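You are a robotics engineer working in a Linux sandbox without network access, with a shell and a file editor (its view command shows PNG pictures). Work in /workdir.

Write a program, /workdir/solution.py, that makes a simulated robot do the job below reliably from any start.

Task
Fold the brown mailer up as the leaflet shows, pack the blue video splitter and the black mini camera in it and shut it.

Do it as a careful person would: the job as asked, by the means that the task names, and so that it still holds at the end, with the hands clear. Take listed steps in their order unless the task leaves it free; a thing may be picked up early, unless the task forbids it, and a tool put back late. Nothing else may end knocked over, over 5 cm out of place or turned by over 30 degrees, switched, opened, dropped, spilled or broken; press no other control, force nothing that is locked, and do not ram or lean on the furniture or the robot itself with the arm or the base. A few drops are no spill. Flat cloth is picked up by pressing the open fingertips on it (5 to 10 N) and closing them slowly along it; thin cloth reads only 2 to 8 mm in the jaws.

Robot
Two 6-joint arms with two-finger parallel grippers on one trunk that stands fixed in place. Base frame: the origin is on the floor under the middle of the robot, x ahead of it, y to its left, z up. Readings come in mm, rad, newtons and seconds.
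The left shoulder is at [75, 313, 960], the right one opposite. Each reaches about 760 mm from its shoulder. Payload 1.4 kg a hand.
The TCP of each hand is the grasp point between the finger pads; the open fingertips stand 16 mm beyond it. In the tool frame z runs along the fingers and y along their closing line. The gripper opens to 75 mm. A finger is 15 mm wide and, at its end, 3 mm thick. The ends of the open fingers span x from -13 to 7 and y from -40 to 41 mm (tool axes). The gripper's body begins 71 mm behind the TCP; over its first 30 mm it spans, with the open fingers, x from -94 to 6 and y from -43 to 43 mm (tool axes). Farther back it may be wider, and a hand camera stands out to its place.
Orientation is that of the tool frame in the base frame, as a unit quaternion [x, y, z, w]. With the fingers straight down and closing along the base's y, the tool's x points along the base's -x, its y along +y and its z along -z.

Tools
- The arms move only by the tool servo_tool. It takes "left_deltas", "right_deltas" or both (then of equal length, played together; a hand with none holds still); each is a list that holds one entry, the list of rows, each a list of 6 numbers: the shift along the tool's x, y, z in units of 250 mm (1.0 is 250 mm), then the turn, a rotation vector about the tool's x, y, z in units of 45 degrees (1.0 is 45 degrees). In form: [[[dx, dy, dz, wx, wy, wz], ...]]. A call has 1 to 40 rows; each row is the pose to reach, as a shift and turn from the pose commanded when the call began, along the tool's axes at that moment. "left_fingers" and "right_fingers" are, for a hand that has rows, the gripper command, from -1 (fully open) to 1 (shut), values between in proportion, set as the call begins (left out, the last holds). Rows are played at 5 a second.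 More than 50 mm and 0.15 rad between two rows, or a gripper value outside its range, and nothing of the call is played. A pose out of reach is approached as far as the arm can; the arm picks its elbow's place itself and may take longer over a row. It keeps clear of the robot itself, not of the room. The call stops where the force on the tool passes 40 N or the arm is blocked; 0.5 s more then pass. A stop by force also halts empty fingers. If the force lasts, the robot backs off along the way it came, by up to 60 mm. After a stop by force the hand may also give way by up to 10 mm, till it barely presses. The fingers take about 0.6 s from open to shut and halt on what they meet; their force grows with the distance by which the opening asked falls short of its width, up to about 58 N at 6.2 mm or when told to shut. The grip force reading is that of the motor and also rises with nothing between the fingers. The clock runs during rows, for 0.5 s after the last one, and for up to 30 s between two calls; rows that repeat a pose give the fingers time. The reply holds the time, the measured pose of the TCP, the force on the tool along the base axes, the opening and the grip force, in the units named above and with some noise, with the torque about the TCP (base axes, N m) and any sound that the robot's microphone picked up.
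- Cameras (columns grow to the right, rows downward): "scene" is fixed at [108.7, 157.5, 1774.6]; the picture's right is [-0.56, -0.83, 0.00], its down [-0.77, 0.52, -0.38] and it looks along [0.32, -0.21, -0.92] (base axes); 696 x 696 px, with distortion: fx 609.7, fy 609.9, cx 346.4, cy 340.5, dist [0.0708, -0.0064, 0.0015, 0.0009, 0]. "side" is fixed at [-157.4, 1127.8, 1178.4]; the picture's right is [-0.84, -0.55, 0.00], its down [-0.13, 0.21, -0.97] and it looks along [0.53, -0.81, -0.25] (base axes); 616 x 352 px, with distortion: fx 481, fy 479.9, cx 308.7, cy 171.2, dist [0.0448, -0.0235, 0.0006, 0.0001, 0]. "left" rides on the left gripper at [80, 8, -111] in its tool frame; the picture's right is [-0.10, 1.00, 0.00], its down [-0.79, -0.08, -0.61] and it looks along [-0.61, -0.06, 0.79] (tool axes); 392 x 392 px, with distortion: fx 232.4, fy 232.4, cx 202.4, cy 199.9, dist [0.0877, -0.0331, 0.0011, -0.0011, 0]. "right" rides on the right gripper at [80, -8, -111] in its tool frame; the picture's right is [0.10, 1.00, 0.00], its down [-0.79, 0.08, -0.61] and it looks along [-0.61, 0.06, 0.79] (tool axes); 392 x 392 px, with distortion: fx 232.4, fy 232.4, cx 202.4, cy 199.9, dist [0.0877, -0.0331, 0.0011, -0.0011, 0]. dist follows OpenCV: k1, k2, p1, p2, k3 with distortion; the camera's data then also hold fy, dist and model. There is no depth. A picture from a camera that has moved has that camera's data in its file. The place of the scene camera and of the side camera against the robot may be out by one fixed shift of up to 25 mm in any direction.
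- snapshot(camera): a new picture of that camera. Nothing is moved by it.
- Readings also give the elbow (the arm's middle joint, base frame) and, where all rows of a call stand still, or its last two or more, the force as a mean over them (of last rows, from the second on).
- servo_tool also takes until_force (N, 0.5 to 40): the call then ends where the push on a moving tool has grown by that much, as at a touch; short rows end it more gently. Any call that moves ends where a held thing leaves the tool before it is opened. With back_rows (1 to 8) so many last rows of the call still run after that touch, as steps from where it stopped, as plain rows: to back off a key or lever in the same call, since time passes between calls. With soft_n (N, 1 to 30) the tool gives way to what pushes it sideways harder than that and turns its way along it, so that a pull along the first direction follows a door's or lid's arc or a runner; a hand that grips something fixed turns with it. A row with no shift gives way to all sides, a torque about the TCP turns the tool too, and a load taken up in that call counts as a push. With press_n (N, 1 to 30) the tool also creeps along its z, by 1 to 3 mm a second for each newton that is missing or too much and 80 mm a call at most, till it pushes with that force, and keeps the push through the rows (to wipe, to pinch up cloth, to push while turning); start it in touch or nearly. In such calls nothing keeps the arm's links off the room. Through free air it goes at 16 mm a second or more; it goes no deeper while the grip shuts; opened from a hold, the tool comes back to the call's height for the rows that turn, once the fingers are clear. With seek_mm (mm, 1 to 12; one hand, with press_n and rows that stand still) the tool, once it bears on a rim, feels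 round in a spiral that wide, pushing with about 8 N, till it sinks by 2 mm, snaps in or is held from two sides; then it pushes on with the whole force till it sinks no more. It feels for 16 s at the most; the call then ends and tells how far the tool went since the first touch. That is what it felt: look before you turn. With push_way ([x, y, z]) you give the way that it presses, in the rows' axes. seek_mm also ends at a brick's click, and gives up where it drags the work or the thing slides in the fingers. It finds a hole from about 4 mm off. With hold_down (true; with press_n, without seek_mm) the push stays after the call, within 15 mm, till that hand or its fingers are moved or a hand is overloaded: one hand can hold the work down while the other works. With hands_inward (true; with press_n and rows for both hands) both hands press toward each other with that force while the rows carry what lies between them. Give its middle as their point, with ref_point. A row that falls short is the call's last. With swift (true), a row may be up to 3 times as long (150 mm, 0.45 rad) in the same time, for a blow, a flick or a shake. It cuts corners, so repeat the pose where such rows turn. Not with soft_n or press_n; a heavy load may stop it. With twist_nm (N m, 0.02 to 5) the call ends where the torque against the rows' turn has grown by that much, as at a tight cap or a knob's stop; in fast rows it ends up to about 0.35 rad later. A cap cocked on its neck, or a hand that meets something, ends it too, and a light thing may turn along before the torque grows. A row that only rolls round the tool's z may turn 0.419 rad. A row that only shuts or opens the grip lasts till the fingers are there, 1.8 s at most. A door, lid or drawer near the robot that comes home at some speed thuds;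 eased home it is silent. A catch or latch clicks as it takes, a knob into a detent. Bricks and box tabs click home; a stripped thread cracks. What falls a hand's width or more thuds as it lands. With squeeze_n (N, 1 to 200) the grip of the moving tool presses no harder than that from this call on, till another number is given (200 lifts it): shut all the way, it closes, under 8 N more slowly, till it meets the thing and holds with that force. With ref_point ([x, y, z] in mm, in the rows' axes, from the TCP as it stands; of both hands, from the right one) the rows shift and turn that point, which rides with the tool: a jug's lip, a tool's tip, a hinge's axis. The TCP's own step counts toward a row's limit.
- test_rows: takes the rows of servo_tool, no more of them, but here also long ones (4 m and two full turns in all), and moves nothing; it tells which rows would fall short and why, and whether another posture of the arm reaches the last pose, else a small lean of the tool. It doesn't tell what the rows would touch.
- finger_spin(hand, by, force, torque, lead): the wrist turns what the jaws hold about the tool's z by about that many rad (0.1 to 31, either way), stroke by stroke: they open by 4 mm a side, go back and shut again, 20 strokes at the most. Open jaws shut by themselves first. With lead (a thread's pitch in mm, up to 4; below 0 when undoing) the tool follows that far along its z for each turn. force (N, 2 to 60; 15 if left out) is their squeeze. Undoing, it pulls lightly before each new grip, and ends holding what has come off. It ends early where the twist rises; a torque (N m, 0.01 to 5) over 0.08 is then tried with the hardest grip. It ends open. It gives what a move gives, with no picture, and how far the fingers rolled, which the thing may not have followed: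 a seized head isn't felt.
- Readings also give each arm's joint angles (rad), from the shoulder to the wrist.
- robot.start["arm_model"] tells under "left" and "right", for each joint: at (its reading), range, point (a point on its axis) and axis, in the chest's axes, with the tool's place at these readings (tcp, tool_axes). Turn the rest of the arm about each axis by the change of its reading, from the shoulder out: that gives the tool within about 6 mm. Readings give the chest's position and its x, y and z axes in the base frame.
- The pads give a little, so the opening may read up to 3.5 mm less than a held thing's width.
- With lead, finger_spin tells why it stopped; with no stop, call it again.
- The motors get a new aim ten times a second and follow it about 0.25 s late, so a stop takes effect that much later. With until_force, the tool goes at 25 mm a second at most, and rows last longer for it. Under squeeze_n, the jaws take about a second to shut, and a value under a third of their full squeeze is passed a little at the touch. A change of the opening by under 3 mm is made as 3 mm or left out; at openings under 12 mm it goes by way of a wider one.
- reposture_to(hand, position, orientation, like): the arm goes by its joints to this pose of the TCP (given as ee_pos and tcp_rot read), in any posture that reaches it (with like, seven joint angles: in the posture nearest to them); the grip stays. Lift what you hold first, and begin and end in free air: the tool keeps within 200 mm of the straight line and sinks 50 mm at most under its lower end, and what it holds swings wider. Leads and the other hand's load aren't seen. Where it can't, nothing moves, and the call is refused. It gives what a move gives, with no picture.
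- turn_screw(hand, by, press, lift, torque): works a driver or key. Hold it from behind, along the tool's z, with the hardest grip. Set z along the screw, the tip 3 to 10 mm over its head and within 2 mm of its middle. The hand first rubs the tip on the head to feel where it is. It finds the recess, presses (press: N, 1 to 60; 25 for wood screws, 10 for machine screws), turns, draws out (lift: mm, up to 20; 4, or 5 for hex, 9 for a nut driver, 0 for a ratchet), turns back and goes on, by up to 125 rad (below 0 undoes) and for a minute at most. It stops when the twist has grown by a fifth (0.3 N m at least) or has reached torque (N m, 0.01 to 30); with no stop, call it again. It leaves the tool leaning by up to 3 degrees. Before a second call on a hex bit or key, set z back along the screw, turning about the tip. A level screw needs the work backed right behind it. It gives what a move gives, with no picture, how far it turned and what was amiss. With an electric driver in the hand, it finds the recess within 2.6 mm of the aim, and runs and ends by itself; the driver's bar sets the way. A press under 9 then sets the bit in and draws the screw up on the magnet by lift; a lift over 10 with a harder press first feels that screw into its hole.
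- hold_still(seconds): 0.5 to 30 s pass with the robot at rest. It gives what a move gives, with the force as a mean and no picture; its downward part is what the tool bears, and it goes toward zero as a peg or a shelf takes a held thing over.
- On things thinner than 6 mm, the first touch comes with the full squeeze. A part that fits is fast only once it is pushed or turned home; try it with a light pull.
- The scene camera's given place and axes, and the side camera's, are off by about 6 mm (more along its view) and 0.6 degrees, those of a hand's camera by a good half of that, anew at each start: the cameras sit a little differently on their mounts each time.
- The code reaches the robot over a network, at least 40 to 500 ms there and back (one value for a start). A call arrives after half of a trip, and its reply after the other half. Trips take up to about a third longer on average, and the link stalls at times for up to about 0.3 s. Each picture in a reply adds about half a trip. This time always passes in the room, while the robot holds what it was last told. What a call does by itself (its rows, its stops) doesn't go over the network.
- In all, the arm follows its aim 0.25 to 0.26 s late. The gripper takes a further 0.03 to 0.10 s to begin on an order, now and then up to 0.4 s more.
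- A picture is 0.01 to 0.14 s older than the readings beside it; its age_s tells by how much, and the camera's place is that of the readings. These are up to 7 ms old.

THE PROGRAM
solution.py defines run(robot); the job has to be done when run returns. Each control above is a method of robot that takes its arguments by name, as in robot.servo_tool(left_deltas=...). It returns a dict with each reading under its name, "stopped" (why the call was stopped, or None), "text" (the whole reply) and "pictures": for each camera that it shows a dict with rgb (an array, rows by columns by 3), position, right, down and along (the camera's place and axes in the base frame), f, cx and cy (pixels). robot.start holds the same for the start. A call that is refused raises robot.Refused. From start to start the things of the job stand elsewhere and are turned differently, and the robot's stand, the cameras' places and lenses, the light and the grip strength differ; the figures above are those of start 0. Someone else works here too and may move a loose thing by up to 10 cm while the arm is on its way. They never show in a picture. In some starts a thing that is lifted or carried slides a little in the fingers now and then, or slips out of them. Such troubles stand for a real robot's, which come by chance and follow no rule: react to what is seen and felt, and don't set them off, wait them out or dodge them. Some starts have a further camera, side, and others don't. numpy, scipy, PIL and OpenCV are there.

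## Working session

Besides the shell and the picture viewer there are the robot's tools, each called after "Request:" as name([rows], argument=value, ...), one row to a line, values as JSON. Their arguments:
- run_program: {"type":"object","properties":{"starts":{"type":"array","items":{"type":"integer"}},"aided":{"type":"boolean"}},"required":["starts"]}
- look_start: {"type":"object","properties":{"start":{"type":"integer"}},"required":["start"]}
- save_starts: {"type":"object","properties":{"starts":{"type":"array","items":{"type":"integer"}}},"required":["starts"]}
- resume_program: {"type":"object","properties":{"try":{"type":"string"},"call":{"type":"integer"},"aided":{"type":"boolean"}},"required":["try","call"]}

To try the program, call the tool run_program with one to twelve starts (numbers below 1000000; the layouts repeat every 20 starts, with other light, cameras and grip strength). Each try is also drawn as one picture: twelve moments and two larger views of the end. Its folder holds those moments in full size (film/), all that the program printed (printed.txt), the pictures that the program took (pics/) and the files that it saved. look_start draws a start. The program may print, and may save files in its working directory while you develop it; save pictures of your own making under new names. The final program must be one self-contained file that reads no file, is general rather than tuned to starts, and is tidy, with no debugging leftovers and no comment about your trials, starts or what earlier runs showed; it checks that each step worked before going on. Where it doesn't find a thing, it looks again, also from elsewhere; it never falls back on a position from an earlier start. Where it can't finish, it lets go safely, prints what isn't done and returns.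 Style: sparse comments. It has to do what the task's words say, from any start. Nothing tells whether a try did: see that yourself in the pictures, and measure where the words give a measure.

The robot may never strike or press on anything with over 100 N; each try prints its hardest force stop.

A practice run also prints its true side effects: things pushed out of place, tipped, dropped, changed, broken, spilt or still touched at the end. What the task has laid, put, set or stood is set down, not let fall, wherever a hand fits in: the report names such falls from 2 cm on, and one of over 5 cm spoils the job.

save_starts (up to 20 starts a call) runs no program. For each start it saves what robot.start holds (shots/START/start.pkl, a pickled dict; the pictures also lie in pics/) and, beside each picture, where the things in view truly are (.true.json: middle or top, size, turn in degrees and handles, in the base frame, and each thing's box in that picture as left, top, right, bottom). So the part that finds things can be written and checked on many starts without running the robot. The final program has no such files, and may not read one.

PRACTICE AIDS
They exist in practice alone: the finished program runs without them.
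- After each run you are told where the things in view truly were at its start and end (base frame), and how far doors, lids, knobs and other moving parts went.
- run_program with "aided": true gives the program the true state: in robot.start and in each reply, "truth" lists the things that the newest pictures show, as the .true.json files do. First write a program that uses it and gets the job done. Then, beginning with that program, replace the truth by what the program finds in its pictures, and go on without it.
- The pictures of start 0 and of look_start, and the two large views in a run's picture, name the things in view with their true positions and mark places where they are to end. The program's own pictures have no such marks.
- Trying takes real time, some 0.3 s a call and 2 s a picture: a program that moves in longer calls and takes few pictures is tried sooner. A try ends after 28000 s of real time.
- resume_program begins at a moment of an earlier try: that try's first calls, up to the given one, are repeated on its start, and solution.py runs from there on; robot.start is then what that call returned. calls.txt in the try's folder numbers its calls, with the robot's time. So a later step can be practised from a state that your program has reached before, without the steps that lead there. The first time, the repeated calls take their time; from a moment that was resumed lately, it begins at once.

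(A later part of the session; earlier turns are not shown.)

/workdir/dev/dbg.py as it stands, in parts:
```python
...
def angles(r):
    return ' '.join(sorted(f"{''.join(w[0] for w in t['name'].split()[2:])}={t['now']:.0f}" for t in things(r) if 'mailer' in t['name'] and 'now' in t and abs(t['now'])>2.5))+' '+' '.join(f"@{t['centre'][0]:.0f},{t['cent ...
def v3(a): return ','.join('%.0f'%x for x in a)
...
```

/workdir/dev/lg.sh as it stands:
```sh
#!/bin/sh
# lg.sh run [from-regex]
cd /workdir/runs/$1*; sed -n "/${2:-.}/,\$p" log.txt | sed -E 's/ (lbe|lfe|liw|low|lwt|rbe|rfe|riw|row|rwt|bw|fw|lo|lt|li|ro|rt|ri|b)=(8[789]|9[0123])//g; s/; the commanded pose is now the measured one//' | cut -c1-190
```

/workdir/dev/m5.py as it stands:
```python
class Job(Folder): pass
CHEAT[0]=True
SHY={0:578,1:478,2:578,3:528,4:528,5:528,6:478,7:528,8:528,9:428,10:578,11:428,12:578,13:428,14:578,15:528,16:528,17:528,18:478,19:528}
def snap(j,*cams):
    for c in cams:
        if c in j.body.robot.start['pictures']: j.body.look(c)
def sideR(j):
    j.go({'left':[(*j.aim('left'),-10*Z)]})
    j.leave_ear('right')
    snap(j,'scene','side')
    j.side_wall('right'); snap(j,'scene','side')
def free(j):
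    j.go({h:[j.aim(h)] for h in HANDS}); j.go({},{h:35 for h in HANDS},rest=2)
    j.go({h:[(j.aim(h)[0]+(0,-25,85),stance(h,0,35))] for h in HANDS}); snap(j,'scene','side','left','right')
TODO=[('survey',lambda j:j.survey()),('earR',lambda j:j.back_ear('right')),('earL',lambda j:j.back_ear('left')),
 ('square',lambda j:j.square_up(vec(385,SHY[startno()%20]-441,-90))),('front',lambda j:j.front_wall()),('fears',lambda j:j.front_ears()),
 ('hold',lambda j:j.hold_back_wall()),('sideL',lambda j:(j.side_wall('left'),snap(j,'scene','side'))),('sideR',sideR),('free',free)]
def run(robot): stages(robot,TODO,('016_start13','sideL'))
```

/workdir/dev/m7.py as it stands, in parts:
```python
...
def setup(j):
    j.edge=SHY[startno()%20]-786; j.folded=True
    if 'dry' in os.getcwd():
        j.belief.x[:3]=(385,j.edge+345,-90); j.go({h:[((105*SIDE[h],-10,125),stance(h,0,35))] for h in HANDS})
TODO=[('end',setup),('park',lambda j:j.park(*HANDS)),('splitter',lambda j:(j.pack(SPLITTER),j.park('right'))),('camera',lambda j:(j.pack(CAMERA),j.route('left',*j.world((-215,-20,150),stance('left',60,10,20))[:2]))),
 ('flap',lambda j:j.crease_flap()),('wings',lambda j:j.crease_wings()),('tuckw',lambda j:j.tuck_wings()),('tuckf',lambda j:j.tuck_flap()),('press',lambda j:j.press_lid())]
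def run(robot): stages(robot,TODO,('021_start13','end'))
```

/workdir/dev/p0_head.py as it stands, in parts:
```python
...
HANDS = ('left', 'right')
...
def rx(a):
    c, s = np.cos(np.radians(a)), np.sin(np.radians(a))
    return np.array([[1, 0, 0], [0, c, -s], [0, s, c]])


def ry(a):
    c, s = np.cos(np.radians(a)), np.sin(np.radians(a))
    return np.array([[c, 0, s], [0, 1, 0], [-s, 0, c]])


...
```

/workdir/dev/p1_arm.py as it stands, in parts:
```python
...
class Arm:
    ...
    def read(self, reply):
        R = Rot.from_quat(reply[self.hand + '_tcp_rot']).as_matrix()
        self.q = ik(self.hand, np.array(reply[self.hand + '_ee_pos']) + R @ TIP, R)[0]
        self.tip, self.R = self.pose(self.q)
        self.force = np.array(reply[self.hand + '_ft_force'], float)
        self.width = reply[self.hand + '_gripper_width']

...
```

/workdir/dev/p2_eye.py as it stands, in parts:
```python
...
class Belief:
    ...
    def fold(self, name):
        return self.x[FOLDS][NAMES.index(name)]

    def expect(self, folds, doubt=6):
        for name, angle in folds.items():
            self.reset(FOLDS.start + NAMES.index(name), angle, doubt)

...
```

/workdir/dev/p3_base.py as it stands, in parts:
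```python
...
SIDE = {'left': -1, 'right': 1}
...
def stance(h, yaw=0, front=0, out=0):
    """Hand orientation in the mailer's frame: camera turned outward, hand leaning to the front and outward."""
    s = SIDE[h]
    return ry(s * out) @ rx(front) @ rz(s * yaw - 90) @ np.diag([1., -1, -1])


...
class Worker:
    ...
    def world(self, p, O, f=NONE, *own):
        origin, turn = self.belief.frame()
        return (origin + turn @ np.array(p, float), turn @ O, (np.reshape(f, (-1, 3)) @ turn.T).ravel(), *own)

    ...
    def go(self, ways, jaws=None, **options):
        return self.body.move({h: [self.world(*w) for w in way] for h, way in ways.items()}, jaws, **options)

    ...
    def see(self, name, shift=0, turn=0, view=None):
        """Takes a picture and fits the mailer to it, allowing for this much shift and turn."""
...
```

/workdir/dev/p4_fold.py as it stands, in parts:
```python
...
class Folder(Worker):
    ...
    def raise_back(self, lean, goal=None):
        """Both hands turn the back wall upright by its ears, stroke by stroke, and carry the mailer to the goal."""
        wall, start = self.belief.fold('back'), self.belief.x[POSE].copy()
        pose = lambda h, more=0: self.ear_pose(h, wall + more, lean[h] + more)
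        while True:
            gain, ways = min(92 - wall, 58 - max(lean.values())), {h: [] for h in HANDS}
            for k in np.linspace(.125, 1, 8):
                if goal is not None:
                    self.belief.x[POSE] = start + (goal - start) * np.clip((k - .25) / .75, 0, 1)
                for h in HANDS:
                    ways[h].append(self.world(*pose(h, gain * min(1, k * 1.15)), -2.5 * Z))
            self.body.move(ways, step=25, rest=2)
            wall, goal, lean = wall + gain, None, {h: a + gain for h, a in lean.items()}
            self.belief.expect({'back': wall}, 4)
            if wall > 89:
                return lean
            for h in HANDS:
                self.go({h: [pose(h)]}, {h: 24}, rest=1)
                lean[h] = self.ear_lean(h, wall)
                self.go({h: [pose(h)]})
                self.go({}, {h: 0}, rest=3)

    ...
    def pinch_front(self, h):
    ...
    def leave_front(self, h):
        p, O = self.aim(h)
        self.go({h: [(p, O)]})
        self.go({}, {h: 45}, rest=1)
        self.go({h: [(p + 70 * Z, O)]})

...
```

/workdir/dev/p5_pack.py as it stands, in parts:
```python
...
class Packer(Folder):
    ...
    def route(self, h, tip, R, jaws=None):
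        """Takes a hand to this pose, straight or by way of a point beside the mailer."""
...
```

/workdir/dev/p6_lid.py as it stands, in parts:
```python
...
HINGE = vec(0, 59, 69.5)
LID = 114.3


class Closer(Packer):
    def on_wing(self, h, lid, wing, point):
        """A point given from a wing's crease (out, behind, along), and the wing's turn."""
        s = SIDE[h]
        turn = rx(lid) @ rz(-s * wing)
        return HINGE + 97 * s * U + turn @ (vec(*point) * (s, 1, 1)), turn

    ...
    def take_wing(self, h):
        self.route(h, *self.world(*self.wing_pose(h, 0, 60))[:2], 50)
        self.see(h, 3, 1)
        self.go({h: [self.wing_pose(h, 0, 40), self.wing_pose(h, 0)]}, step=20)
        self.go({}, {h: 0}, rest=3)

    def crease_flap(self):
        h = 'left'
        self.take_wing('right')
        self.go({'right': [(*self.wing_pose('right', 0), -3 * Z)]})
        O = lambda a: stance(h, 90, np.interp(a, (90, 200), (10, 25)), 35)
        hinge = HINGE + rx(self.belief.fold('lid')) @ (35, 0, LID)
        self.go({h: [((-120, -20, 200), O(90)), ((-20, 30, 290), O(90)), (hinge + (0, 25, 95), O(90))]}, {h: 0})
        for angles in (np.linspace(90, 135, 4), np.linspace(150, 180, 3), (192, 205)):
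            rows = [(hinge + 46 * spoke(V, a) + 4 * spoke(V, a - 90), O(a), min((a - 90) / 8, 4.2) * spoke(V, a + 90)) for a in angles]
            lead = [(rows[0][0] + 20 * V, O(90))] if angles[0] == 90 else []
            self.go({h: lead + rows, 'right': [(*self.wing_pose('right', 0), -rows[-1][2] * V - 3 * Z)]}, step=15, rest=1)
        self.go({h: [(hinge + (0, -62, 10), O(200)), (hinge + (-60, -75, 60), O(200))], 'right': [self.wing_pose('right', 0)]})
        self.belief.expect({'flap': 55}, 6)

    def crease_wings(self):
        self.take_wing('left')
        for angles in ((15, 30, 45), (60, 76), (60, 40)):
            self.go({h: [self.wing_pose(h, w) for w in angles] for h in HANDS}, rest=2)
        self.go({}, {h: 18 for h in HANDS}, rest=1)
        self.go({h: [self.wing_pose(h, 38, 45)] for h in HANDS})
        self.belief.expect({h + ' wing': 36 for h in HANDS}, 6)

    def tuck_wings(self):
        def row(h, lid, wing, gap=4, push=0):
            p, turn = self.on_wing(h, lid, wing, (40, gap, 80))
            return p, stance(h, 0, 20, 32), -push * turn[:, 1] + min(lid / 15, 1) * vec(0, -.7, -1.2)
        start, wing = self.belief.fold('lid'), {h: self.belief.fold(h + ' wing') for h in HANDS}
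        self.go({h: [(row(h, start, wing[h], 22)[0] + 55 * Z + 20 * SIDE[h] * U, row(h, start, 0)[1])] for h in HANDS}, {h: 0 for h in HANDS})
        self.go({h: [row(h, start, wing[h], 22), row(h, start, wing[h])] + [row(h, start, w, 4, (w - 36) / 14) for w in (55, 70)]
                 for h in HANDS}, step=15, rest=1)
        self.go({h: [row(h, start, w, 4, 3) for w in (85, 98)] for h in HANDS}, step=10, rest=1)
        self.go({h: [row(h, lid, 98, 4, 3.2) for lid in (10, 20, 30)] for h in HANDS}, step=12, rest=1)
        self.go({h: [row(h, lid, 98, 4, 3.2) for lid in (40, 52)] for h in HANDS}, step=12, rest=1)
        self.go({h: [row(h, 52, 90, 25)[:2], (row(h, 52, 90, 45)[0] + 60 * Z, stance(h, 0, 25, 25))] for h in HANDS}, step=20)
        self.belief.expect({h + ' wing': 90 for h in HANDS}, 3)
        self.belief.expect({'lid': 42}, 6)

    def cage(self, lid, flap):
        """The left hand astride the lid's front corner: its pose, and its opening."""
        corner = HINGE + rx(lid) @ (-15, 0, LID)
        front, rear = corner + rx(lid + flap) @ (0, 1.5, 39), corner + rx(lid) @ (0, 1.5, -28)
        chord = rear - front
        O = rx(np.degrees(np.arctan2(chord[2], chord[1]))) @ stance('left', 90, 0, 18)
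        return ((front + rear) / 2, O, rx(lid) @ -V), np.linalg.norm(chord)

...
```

```bash
cd /workdir/dev; python3 - <<'E'
s=open('p6_lid.py').read()
a=s.index("    def crease_flap("); b=s.index("    def crease_wings(")
s=s[:a]+'''    def flap_pose(self, lid, flap, back=0, push=0):
        O = rx(lid + flap) @ stance('left', 90, 0, 40)
        p = HINGE + rx(lid) @ (LID * Z) + rx(lid + flap) @ (-52, 0, 33)
        return p - back * O[:, 2], O, push * rx(lid) @ V

    def crease_flap(self):
        h = 'left'
        self.pinch_front('right')
        lid, flap = self.belief.fold('lid'), self.belief.fold('flap')
        self.route(h, *self.world(*self.flap_pose(lid, flap, 65))[:2], 50)
        self.see(h, 3, 1)
        self.go({h: [self.flap_pose(lid, flap, 45), self.flap_pose(lid, flap)]}, step=20)
        self.go({}, {h: 0}, rest=3)
        self.go({h: [self.flap_pose(*angles, 0, push) for angles, push in (((0, 20), 2), ((-4, 40), 3), ((-12, 60), 4), ((-20, 80), 4))]})
        self.go({h: [self.flap_pose(*angles, 0, push) for angles, push in (((-28, 100), 4), ((-33, 113), 4))]}, rest=2)
        self.go({h: [self.flap_pose(*angles) for angles in ((-20, 85), (-8, 62), (4, 56))]})
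        self.go({}, {h: 22}, rest=1)
        self.go({h: [self.flap_pose(0, 58, 60)]})
        self.belief.expect({'flap': 56, 'lid': -3}, 5)
        self.leave_front('right')

'''+s[b:]
s=s.replace("        self.take_wing('left')\n","        for h in HANDS:\n            self.take_wing(h)\n")
a=s.index("    def tuck_wings("); b=s.index("    def cage(")
s=s[:a]+'''    def astride_wing(self, h, lid, wing, gap=0, push=0, down=0):
        """A hand with one fingertip on the wing's outer face and the other behind the lid."""
        p, turn = self.on_wing(h, lid, wing, (np.interp(wing, (36, 90), (40, 35)), 1.5 + gap, 80 - 2 * down))
        O = rx(lid) @ stance(h, -43, 0, 20) @ ry(.5 * lid)
        return p - SPAN / 2 * O[:, 1] * np.sign(O[0, 1]) * SIDE[h], O, -push * turn[:, 1] + down * rx(lid) @ (0, -.7, -1)

    def tuck_wings(self):
        lid, wing = self.belief.fold('lid'), {h: self.belief.fold(h + ' wing') for h in HANDS}
        for h in HANDS:
            p, O, _ = self.astride_wing(h, lid, wing[h], 16)
            self.go({h: [(p + (25 * SIDE[h], -25, 85), stance(h, 20, 15, 25)), (p + 62 * Z, O)]}, {h: SPAN})
        self.go({h: [self.astride_wing(h, lid, wing[h], 16)] + [self.astride_wing(h, lid, w, 0, (w - 36) / 14) for w in (wing[h], 55, 70)]
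                 for h in HANDS}, step=15, rest=1)
        self.go({h: [self.astride_wing(h, lid, w, 0, 3) for w in (85, 96)] for h in HANDS}, step=10, rest=1)
        for angles in ((0, 8, 16), (24, 32), (42, 52)):
            self.go({h: [self.astride_wing(h, a, 96, 0, 2.5, 2) for a in angles] for h in HANDS}, step=12, rest=1)
        away = {h: self.astride_wing(h, 52, 96) for h in HANDS}
        self.go({h: [(p + (14 * SIDE[h], 6, 14), O), (p + (55 * SIDE[h], 10, 75), O)] for h, (p, O, _) in away.items()}, step=20)
        self.belief.expect({h + ' wing': 90 for h in HANDS}, 3)
        self.belief.expect({'lid': 42}, 6)

'''+s[b:]
s=s.replace("LID = 114.3\n","LID, SPAN = 114.3, 55\n")
open('p6_lid.py','w').write(s)
s=open('m7.py').read()
s=s.replace("('021_start13','end')","('023_start13','flap')")
open('m7.py','w').write(s)
s=open('dbg.py').read()
s=s.replace("and abs(t['now'])>2.5","and (abs(t['now'])>2.5 or t['name'].endswith(' lid'))")
open('dbg.py','w').write(s)
E
sed -i "s/j.belief.x\[:3\]=(385,j.edge+345,-90)/j.belief.x[:3]=(395,j.edge+315,-90)/" m7.py
sh build.sh p4_fold.py p5_pack.py p6_lid.py dbg.py m7.py; python3 dry.py 13 0 | grep -v grip
```

```text
start 13 time 175 calls 77
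start 0 time 125 calls 59
```

Request:
resume_program(try="023_start13", call=190, aided=true)

```text
start 13: the program ran to its end; ended at 533 s after 52 calls; force stops 0; side effects: post box lid is still touched; post box flap is still touched; picture: runs/024_start13/film.png
truly, at the start (base frame, mm): brown mailer middle [376.0, 4.0, 741.0], turned -97.0 degrees; blue video splitter middle [643.0, -294.0, 750.0], turned -82.0 degrees; brown mailer inside top [380.0, 3.0, 743.0], turned -97.0 degrees; black mini camera middle [660.0, 191.0, 751.0], turned 100.0 degrees; folded work shorts middle [408.0, 428.0, 764.0], turned -89.0 degrees; folded work shorts middle [402.0, 419.0, 748.0], turned -91.0 degrees; top tool cabinet drawer middle [551.0, -750.0, 872.0], slid to 0.0 (shut 0.0, open 375.0); brown mailer left inner wall middle [403.0, 219.0, 741.0], turned to 0.0 degrees (shut 90.0, open 0.0); second tool cabinet drawer middle [551.0, -750.0, 779.0], slid to 0.0 (shut 0.0, open 375.0); brown mailer right inner wall middle [348.0, -211.0, 741.0], turned to 0.0 degrees (shut 90.0, open 0.0); brown mailer left wall top middle [398.0, 182.0, 741.0], turned to 0.0 degrees (shut 90.0, open 0.0); brown mailer right wall top middle [353.0, -175.0, 741.0], turned to 0.0 degrees (shut 90.0, open 0.0); third tool cabinet drawer middle [551.0, -750.0, 685.0], slid to 0.0 (shut 0.0, open 375.0); brown mailer left front ear middle [301.0, 146.0, 741.0], turned to -0.0 degrees (shut 90.0, open 0.0); brown mailer left outer wall middle [394.0, 145.0, 741.0], turned to -0.0 degrees (shut 90.0, open 0.0); brown mailer right outer wall middle [358.0, -137.0, 741.0], turned to -0.0 degrees (shut 90.0, open 0.0)
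truly, at the end (base frame, mm): brown mailer middle [306.0, -40.0, 779.0], turned -83.0 degrees; blue video splitter middle [306.0, -63.0, 790.0], turned 103.0 degrees; brown mailer inside top [310.0, -39.0, 781.0], turned -83.0 degrees; black mini camera middle [290.0, 32.0, 791.0], turned -82.0 degrees; brown mailer lid middle [342.0, -36.0, 914.0], turned to 0.3 degrees (shut 90.0, open 0.0); brown mailer tuck flap middle [334.0, -38.0, 939.0], turned to 172.0 degrees (shut 90.0, open 0.0); brown mailer left lid wing middle [315.0, 80.0, 912.0], turned to 31.8 degrees (shut 90.0, open 0.0); brown mailer right lid wing middle [344.0, -156.0, 910.0], turned to 31.6 degrees (shut 90.0, open 0.0); brown mailer back wall middle [358.0, -33.0, 824.0], turned to 89.0 degrees (shut 90.0, open 0.0); brown mailer left wall top middle [280.0, 63.0, 847.0], turned to 89.0 degrees (shut 90.0, open 0.0); brown mailer right wall top middle [307.0, -146.0, 845.0], turned to 89.3 degrees (shut 90.0, open 0.0); brown mailer left back ear middle [319.0, 68.0, 819.0], turned to 89.5 degrees (shut 90.0, open 0.0); brown mailer right outer wall middle [313.0, -148.0, 812.0], turned to 89.6 degrees (shut 90.0, open 0.0); brown mailer left inner wall middle [287.0, 60.0, 814.0], turned to 90.4 degrees (shut 90.0, open 0.0); brown mailer left outer wall middle [286.0, 67.0, 814.0], turned to 89.6 degrees (shut 90.0, open 0.0); brown mailer right inner wall middle [312.0, -141.0, 812.0], turned to 90.1 degrees (shut 90.0, open 0.0)
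truly, parts that move: top tool cabinet drawer slides from 0 (shut) to 375 (open) mm: 0 at the start, 0 to 0 on the way, 0 at the end; brown mailer left inner wall turns from 90 (shut) to 0 (open) degrees: 0 at the start, 0 to 92 on the way, 90.4 at the end; second tool cabinet drawer slides from 0 (shut) to 375 (open) mm: 0 at the start, 0 to 0 on the way, 0 at the end; brown mailer right inner wall turns from 90 (shut) to 0 (open) degrees: 0 at the start, 0 to 90.1 on the way, 90.1 at the end; brown mailer left wall top turns from 90 (shut) to 0 (open) degrees: 0 at the start, 0 to 89.8 on the way, 89 at the end; brown mailer right wall top turns from 90 (shut) to 0 (open) degrees: 0 at the start, 0 to 90.2 on the way, 89.3 at the end; third tool cabinet drawer slides from 0 (shut) to 375 (open) mm: 0 at the start, 0 to 0 on the way, 0 at the end; brown mailer left front ear turns from 90 (shut) to 0 (open) degrees: -0 at the start, -0 to 89.5 on the way, 89.5 at the end
```

```bash
cd /workdir; dev/lg.sh 024
```

```text
== flap call 190 wall 149
pinch_fron:3 #191 423s R 72,-62,82 e0,-2,-1 F0,-1,1 w50/0 l=-0 @381,-12,-87
  see right OK 122 138 pose 365.5,-13.5,-87.2 moved -5.0,1.4,-0.5 f=89
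pinch_fron:5 #193 425s R 73,-60,41 e1,-1,-1 F1,1,2 w50/0 l=-0 @381,-12,-87
pinch_fron:6 #194 427s R 74,-60,40 e2,-0,-2 F1,0,2 w2/59 l=-0 @380,-12,-87
pinch_fron:7 #195 428s R 75,-62,38 e3,-2,-3 F-0,2,10 w2/59 l=-0 @380,-12,-87
route:12 #196 431s L -95,58,266 e-1,-2,-1 F-1,-3,-2 w50/0 l=-0 @380,-12,-87
  see left OK 33 56 pose 361.8,-18.9,-84.1 moved -3.7,-5.4,3.1 f=89
crease_fla:6 #198 434s L -52,57,216 e-0,-3,-1 F1,2,1 w50/0 l=-0 @380,-12,-87
crease_fla:7 #199 436s L -52,59,215 e-0,-0,-2 F-3,-0,2 w2/59 l=2 @379,-11,-87
   TEXT ['the right forearm leant on something, up to 4 N']
crease_fla:8 #200 439s L -55,73,196 e-3,3,3 F-4,-2,4 w2/59 bw=85 l=-10 tf=75 @377,-10,-86
crease_fla:9 #201 441s L -57,92,177 e-5,3,6 F-3,-4,4 w2/59 bw=84 l=-20 tf=108 @378,-11,-86
   TEXT ['the right forearm leant on something, up to 11 N']
crease_fla:10 #202 443s L -64,32,201 e-12,10,1 F2,7,-0 w2/59 l=-3 tf=64 @370,-5,-83
   TEXT ['the right forearm leant on something, up to 8 N']
crease_fla:11 #203 445s L -55,24,204 e-3,2,4 F2,1,-1 w22/0 l=-3 tf=64 @371,-5,-83
crease_fla:12 #204 446s L -90,-10,229 e0,-2,4 F1,2,-0 w22/0 l=-3 tf=64 @372,-6,-84
leave_fron:2 #205 448s R 64,-61,39 e0,-2,-2 F-2,1,3 w2/59 l=-3 tf=64 @374,-6,-85
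leave_fron:3 #206 449s R 64,-60,40 e0,-0,-2 F-1,0,1 w45/0 l=-4 tf=64 @374,-6,-85
leave_fron:4 #207 451s R 64,-61,113 e1,-2,2 F0,-2,-1 w45/0 l=-4 tf=56 @374,-6,-85
== wings call 207 wall 231
route:12 #208 454s L -175,64,185 e-1,-1,-1 F0,-4,-1 w50/0 l=-4 tf=56 @374,-6,-85
  see left OK 170 171 pose 361.5,-10.6,-84.3 moved -0.3,8.3,-0.1 f=89 l=-5 f=56
take_wing:3 #210 456s L -133,63,140 e0,-2,-1 F-2,-2,1 w50/0 l=-4 @374,-6,-85
take_wing:4 #211 458s L -133,63,140 e0,-2,-2 F-1,-1,1 w2/59 l=-4 @374,-6,-85
route:12 #212 463s R 175,67,184 e1,-1,-1 F-1,-2,-1 w50/0 l=-4 tf=53 @374,-6,-85
  see right OK 221 248 pose 360.7,-9.2,-84.8 moved -0.8,1.4,-0.5 f=89 l=-4 f=55
take_wing:3 #214 465s R 132,64,140 e-1,-0,-2 F1,4,1 w50/0 l=-4 tf=53 @374,-6,-85
take_wing:4 #215 467s R 132,63,138 e-1,-1,-4 F0,-0,2 w2/59 l=-4 tf=53 @374,-7,-84
crease_win:4 #216 471s L -122,37,144 e1,-2,0 F0,3,-0 w2/59 | R 122,36,141 e-1,-3,-3 F-0,3,-1 w2/59 l=-5 llw=44 rlw=45 tf=53 @372,-7,-84
crease_win:4 #217 473s L -107,28,145 e-1,-1,1 F-12,0,1 w3/59 | R 108,27,141 e2,-3,-3 F11,-2,-2 w3/59 l=-7 llw=71 rlw=71 tf=52 @369,-8,-85
crease_win:4 #218 476s L -123,41,143 e1,-1,-0 F-1,-3,-2 w2/59 | R 125,40,140 e0,-2,-3 F0,-3,-2 w2/59 l=-6 llw=40 rlw=41 tf=53 @371,-8,-84
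crease_win:5 #219 477s L -124,41,143 e1,-0,-0 F-1,-3,-1 w18/0 | R 125,40,140 e1,-1,-3 F0,-2,-1 w18/0 l=-6 llw=36 rlw=35 tf=53 @371,-8,-84
crease_win:6 #220 479s L -151,25,179 e-1,-1,1 F1,0,-1 w18/0 | R 149,25,178 e-0,-1,1 F-0,2,-0 w18/0 l=-6 llw=36 rlw=35 tf=53 @371,-8,-84
== tuckw call 220 wall 275
tuck_wings:4 #221 483s L -121,74,216 e-0,-1,-1 F0,-5,-1 w55/0 l=-6 llw=36 rlw=35 tf=53 @371,-8,-84
tuck_wings:4 #222 487s R 121,74,218 e0,-1,0 F-1,-0,-0 w55/0 l=-6 llw=36 rlw=35 tf=53 @371,-8,-84
tuck_wings:5 #223 490s L -85,47,159 e7,-3,2 F0,3,0 w55/0 | R 83,46,158 e-9,-5,0 F-0,3,1 w55/0 l=-1 llw=36 rlw=38 tf=53 @339,-7,-84
tuck_wings:7 #224 491s L -63,54,162 e13,4,5 F-1,-3,-0 w55/0 | R 63,52,161 e-13,3,3 F1,-3,-0 w55/0 l=-3 llw=36 rlw=35 tf=53 @335,-8,-85
tuck_wings:9 #225 493s L -70,17,145 e5,-4,1 F0,3,1 w55/0 | R 69,16,144 e-7,-4,-1 F-1,3,-0 w55/0 l=6 llw=35 rlw=35 tf=53 @315,-10,-85
tuck_wings:9 #226 495s L -72,2,134 e4,0,3 F2,1,2 w55/0 | R 72,0,131 e-3,-1,-0 F-2,2,-0 w55/0 l=5 llw=35 rlw=35 tf=53 @300,-12,-84
tuck_wings:9 #227 497s L -73,-11,112 e3,5,4 F-1,1,2 w55/0 | R 74,-11,110 e-2,5,2 F-1,3,-1 w55/0 l=8 llw=35 rlw=35 tf=53 @293,-14,-84
tuck_wings:11 #228 499s L -132,-10,187 e-1,-0,2 F1,1,-2 w55/0 | R 130,-9,186 e-1,-0,1 F-1,-0,-3 w55/0 l=2 llw=35 rlw=35 tf=53 @288,-13,-84
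== tuckf call 228 wall 301
tuck_flap:3 #229 504s L -18,-35,200 e-3,-2,1 F-3,-3,-1 w66/0 | R 229,-40,128 e-1,-0,-2 F-1,2,-0 w55/0 l=3 llw=35 rlw=35 tf=62 @289,-15,-84
  see left BAD 49 168 pose 360.7,-9.2,-84.8 moved 0.0,0.0,0.0 f=89 l=3 f=62 lw=35 rw=35
tuck_flap:5 #231 508s L -18,-54,136 e-3,-21,2 F-0,-1,4 w66/1 l=8 llw=35 rlw=35 tf=130 @289,-15,-84
tuck_flap:8 #232 509s L -19,-51,123 e-4,-19,-4 F2,1,1 w55/1 l=-1 llw=35 rlw=35 tf=119 @289,-15,-84
tuck_flap:8 #233 511s L -20,-50,115 e-5,-21,-8 F1,1,1 w49/6 l=1 llw=35 rlw=35 tf=130 @283,-14,-86
   TEXT ['stopped in row 3 (left hand): the held thing left the tool']
tuck_flap:8 #234 512s L -22,-44,109 e0,0,0 F2,2,1 w46/3 l=7 llw=35 rlw=35 tf=138 @291,-12,-86
tuck_flap:8 #235 514s L -22,-35,109 e-7,-14,-10 F2,1,0 w40/3 l=10 llw=35 rlw=35 tf=153 @290,-11,-86
tuck_flap:11 #236 516s L -21,-28,110 e-6,0,5 F-1,-1,10 w40/5 l=15 llw=35 rlw=35 tf=162 @290,-11,-86
tuck_flap:11 #237 517s L -18,-26,111 e-3,7,20 F-3,-4,14 w41/9 l=23 llw=34 rlw=33 tf=165 @293,-13,-87
tuck_flap:12 #238 520s L -18,-27,108 e-3,6,17 F-3,-3,11 w50/7 l=22 llw=32 rlw=32 tf=151 @293,-13,-87
tuck_flap:13 #239 521s L -30,-66,131 e-1,-2,-4 F1,2,-1 w50/6 l=10 llw=32 rlw=32 tf=146 @273,-4,-89 tilt 12
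== press call 239 wall 340
press_lid:3 #240 527s L -2,-26,104 e-2,10,31 F-3,-4,23 w10/57 l=16 llw=32 rlw=32 tf=172 @306,-40,-82 tilt 2
press_lid:4 #241 529s L -2,-35,157 e-2,1,-2 F-0,-0,-4 w10/57 l=0 llw=32 rlw=32 tf=172 @306,-39,-83 tilt 10
wait #242 533s  l=0 llw=32 rlw=32 tf=172 @306,-40,-83 tilt 11
== end call 242 wall 367
```

```bash
cd /workdir/dev; ls -la; wc -l p*.py m5.py m7.py dbg.py dry.py; cat p0_head.py p1_arm.py
```

```text
total 248
drwxr-xr-x 2 agent agent  4096 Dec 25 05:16 .
drwxr-xr-x 8 agent agent  4096 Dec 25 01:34 ..
-rw-r--r-- 1 agent agent   616 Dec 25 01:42 a.py
-rw-r--r-- 1 agent agent  3734 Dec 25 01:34 base0.py
-rw-r--r-- 1 agent agent    85 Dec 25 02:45 build.sh
-rw-r--r-- 1 agent agent  5329 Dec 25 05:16 dbg.py
-rw-r--r-- 1 agent agent  3467 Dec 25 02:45 dry.py
-rw-r--r-- 1 agent agent  1007 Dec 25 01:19 e1.py
-rw-r--r-- 1 agent agent  1003 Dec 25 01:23 e2.py
-rw-r--r-- 1 agent agent  1837 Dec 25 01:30 e3.py
-rw-r--r-- 1 agent agent  1097 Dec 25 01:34 e4.py
-rw-r--r-- 1 agent agent  1802 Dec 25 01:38 e5.py
-rw-r--r-- 1 agent agent  1710 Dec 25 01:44 e6.py
-rw-r--r-- 1 agent agent  3538 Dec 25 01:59 e7.py
-rw-r--r-- 1 agent agent  1078 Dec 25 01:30 kin.py
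-rwxr-xr-x 1 agent agent   254 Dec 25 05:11 lg.sh
-rw-r--r-- 1 agent agent  1724 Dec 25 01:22 lib.py
-rw-r--r-- 1 agent agent   552 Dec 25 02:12 m1.py
-rw-r--r-- 1 agent agent  3839 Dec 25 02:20 m2.py
-rw-r--r-- 1 agent agent  1330 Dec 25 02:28 m3.py
-rw-r--r-- 1 agent agent  2514 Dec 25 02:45 m4.py
-rw-r--r-- 1 agent agent  1079 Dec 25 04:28 m5.py
-rw-r--r-- 1 agent agent  3705 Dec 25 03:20 m6.py
-rw-r--r-- 1 agent agent  2250 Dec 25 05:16 m7.py
-rw-r--r-- 1 agent agent   668 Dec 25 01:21 mont.py
-rw-r--r-- 1 agent agent   866 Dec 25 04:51 p0_head.py
-rw-r--r-- 1 agent agent  6948 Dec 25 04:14 p1_arm.py
-rw-r--r-- 1 agent agent 16015 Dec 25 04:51 p2_eye.py
-rw-r--r-- 1 agent agent  4687 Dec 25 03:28 p3_base.py
-rw-r--r-- 1 agent agent  9476 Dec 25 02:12 p3_job.py
-rw-r--r-- 1 agent agent  9476 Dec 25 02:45 p3_old.py
-rw-r--r-- 1 agent agent 12447 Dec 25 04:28 p4_fold.py
-rw-r--r-- 1 agent agent 10205 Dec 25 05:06 p5_pack.py
-rw-r--r-- 1 agent agent  5572 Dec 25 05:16 p6_lid.py
-rw-r--r-- 1 agent agent   964 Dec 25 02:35 t1.py
-rw-r--r-- 1 agent agent   723 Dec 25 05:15 t10.py
-rw-r--r-- 1 agent agent  1026 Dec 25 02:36 t2.py
-rw-r--r-- 1 agent agent  2854 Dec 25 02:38 t3.py
-rw-r--r-- 1 agent agent  1713 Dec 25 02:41 t4.py
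-rw-r--r-- 1 agent agent  1539 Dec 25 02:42 t5.py
-rw-r--r-- 1 agent agent   879 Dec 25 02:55 t6.py
-rw-r--r-- 1 agent agent   733 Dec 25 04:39 t7.py
-rw-r--r-- 1 agent agent   666 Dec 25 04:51 t8.py
-rw-r--r-- 1 agent agent  1571 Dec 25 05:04 t9.py
-rw-r--r-- 1 agent agent  1584 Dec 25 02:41 vt.py
-rw-r--r-- 1 agent agent  1582 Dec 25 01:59 x0.py
   45 p0_head.py
  160 p1_arm.py
  288 p2_eye.py
  110 p3_base.py
  173 p3_job.py
  173 p3_old.py
  225 p4_fold.py
  197 p5_pack.py
  106 p6_lid.py
   18 m5.py
   37 m7.py
   88 dbg.py
   54 dry.py
 1674 total
from collections import namedtuple

import cv2
import numpy as np
from scipy.optimize import least_squares, minimize
from scipy.spatial.transform import Rotation as Rot

HANDS = ('left', 'right')
SIGN = {'left': 1, 'right': -1}
DOWN = np.diag([-1., 1, -1])
TIP = np.array([0., 0, 16])
TABLE = 740.


class Failed(Exception):
    pass


def vec(*a):
    return np.array(a, float)


def ex(w):
    return Rot.from_rotvec(w).as_matrix()


def rv(R):
    return Rot.from_matrix(R).as_rotvec()


def rx(a):
    c, s = np.cos(np.radians(a)), np.sin(np.radians(a))
    return np.array([[1, 0, 0], [0, c, -s], [0, s, c]])


def ry(a):
    c, s = np.cos(np.radians(a)), np.sin(np.radians(a))
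    return np.array([[c, 0, s], [0, 1, 0], [-s, 0, c]])


def rz(a):
    c, s = np.cos(np.radians(a)), np.sin(np.radians(a))
    return np.array([[c, -s, 0], [s, c, 0], [0, 0, 1]])


# ---------------------------------------------------------------- arms

LOW = vec(-2.583, -1.536, 0.035, -1.536, 0.035, -2.059)
HIGH = vec(3.019, 2.059, 3.054, 1.536, 3.107, 2.059)
STIFF = vec(80, 80, 80, 10, 10, 10) * 1000           # N mm per rad
DEAD = np.radians([.25, .72, .48, .4, .3, .33])      # joint friction, as an angle
WRIST = vec(-44, 0, -166.3)


def fk(hand, q):
    """Fingertip, orientation, joint points and joint axes."""
    s, d = SIGN[hand], np.degrees(q)
    foot = vec(60, 300 * s, 960)
    R = rz(-s * d[0])
    across, shoulder = R[:, 1], foot + R @ (20, 0, 0)
    R = R @ ry(d[1])
    elbow = shoulder + R @ (0, 0, 264)
    R = R @ ry(d[2] - 90)
    knuckle = elbow + R @ (245, 0, 60)
    R = R @ ry(d[3] - 90)
    wrist, fifth = knuckle + R @ (0, 0, -74), s * R[:, 0]
    R = R @ rx(s * (d[4] - 90)) @ rz(s * d[5])
    axes = np.array([(0, 0, -s), across, across, across, fifth, s * R[:, 2]])
    R = R @ DOWN
    return wrist + R @ (TIP - WRIST), R, np.array([foot, shoulder, elbow, knuckle, wrist, wrist]), axes


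def ik(hand, tip, R):
    """Joint angles and how far they stay from their ends (rad)."""
    s = SIGN[hand]
    w = tip + R @ (WRIST - TIP) - (60, 300 * s, 960)
    azimuth = np.arctan2(w[1], w[0])
    M = rz(-np.degrees(azimuth)) @ R @ DOWN
    pitch, yaw, roll = np.arctan2(M[0, 2], M[2, 2]), -np.arcsin(np.clip(M[1, 2], -1, 1)), np.arctan2(M[1, 0], M[1, 1])
    x, z = np.hypot(w[0], w[1]) - 20 + 74 * np.sin(pitch), w[2] + 74 * np.cos(pitch)
    fore = np.hypot(245, 60)
    c = (x * x + z * z - 264 ** 2 - fore ** 2) / (2 * 264 * fore)
    bend = np.arccos(np.clip(c, -1, 1))
    q2 = np.arctan2(x, z) - np.arctan2(fore * np.sin(bend), 264 + fore * np.cos(bend))
    q3 = bend + np.arctan2(60, 245)
    q = vec(-s * azimuth, q2, q3, pitch + np.pi - q2 - q3, np.pi / 2 + s * yaw, s * roll)
    return q, min((q - LOW).min(), (HIGH - q).min(), (1 - c) * 5)


def jacobian(hand, q):
    tip, _, points, axes = fk(hand, q)
    return np.c_[np.cross(axes, tip - points), axes].T


class Arm:
    """One arm: turns wanted fingertip poses and pushes into commands for its soft joints."""

    def __init__(self, hand, reply):
        self.hand, self.offset, self.slack = hand, np.zeros(6), np.zeros(3)
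        self.read(reply)
        self.sync()
        self.lost = False

    def pose(self, q):
        tip, R = fk(self.hand, q + self.offset)[:2]
        return tip + self.slack, R

    def read(self, reply):
        R = Rot.from_quat(reply[self.hand + '_tcp_rot']).as_matrix()
        self.q = ik(self.hand, np.array(reply[self.hand + '_ee_pos']) + R @ TIP, R)[0]
        self.tip, self.R = self.pose(self.q)
        self.force = np.array(reply[self.hand + '_ft_force'], float)
        self.width = reply[self.hand + '_gripper_width']

    def sync(self):
        self.sent = fk(self.hand, self.q)[:2]
        self.aim = (self.tip, self.R, np.zeros(6))
        self.q_aim, self.drag, self.lost = self.q, np.zeros(6), True

    def anchor(self):
        """After a stop the command is unknown; hanging free, the arm shows where it is."""
        if self.lost and not self.aim[2].any() and self.tip[2] > TABLE + 80:
            self.sent, self.lost = fk(self.hand, self.q + DEAD * self.drag)[:2], False

    def correct(self, error):
        self.offset, self.slack = np.radians(error[:6]), error[6:9].copy()
        self.tip, self.R = self.pose(self.q)
        self.aim = (*self.pose(self.q_aim), self.aim[2])

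    def plan(self, way, step, turn):
        """Wanted (tip, R, push) for every row."""
        rows, (p0, R0, f0) = [], self.aim
        for p, R, f, *own in way:
            w, f = rv(R0.T @ R), np.r_[f, 0, 0, 0][:6]
            n = max(np.linalg.norm(p - p0) / (own[0] if own else step), np.linalg.norm(w) / turn,
                    np.linalg.norm((f - f0)[:3]) / 5, 1)
            n = int(np.ceil(n - 1e-3))
            rows += [(p0 + (p - p0) * k / n, R0 @ ex(w * k / n), f0 + (f - f0) * k / n) for k in range(1, n + 1)]
            p0, R0, f0 = p, R, f
        return rows

    def command(self, row):
        q = ik(self.hand, row[0] - self.slack, row[1])[0] - self.offset
        self.drag = np.clip(self.drag + (q - self.q_aim) / np.radians(.15), -1, 1)
        self.aim, self.q_aim = row, q
        q = q + DEAD * self.drag + jacobian(self.hand, q).T @ row[2] / STIFF
        return fk(self.hand, np.clip(q, LOW + .02, HIGH - .02))[:2]

    def delta(self, pose, since):
        (p, R), (p0, R0) = pose, since
        return np.r_[R0.T @ (p - R @ TIP - p0 + R0 @ TIP) / 250, rv(R0.T @ R) / (np.pi / 4)]


class Body:
    def __init__(self, robot):
        self.robot, self.reply = robot, robot.start
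        self.arm = {h: Arm(h, robot.start) for h in HANDS}
        self.heard = ''

    def take(self, reply):
        self.reply = reply
        for arm in self.arm.values():
            arm.read(reply)

    def move(self, ways, jaws=None, step=42, turn=.12, rest=0, **options):
        """Plays ways of (tip, R, push) for one hand or both; False if cut short."""
        ways = dict(ways)
        for h in jaws or {}:
            ways.setdefault(h, [self.arm[h].aim])
        rows = {h: self.arm[h].plan(way, step, turn) for h, way in ways.items()}
        count = max(map(len, rows.values())) + rest
        poses = {h: [self.arm[h].command(r[min(k, len(r) - 1)]) for k in range(count)] for h, r in rows.items()}
        played, last = [], {h: self.arm[h].sent for h in poses}
        for k in range(count):
            now = {h: poses[h][k] for h in poses}
            d = np.array([self.arm[h].delta(now[h], last[h]) for h in now])
            n = int(max(np.linalg.norm(d[:, :3], axis=1).max() / .19, np.linalg.norm(d[:, 3:], axis=1).max() / .18)) + 1
            played += [{h: (last[h][0] + (now[h][0] - last[h][0]) * j / n,
                            last[h][1] @ ex(rv(last[h][1].T @ now[h][1]) * j / n)) for h in now} for j in range(1, n + 1)]
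            last = now
        for k in range(0, len(played), 40):
            part, args = played[k:k + 40], dict(options)
            for h in poses:
                arm = self.arm[h]
                args[h + '_deltas'] = [[arm.delta(row[h], arm.sent).tolist() for row in part]]
                if jaws and h in jaws:
                    args[h + '_fingers'] = float(np.clip(1 - jaws[h] / 37.5, -1, 1))
                arm.sent = part[-1][h]
            self.take(self.robot.servo_tool(**args))
            self.heard += self.reply['text']
            if self.reply['stopped'] or 'out of reach' in self.reply['text']:
                for h in HANDS if self.reply['stopped'] else poses:
                    self.arm[h].sync()
                return False
        for h in poses:
            self.arm[h].anchor()
        return True

    def wait(self, seconds):
        self.take(self.robot.hold_still(seconds=seconds))

    def look(self, camera):
        return self.robot.snapshot(camera=camera)['pictures'][camera]
```

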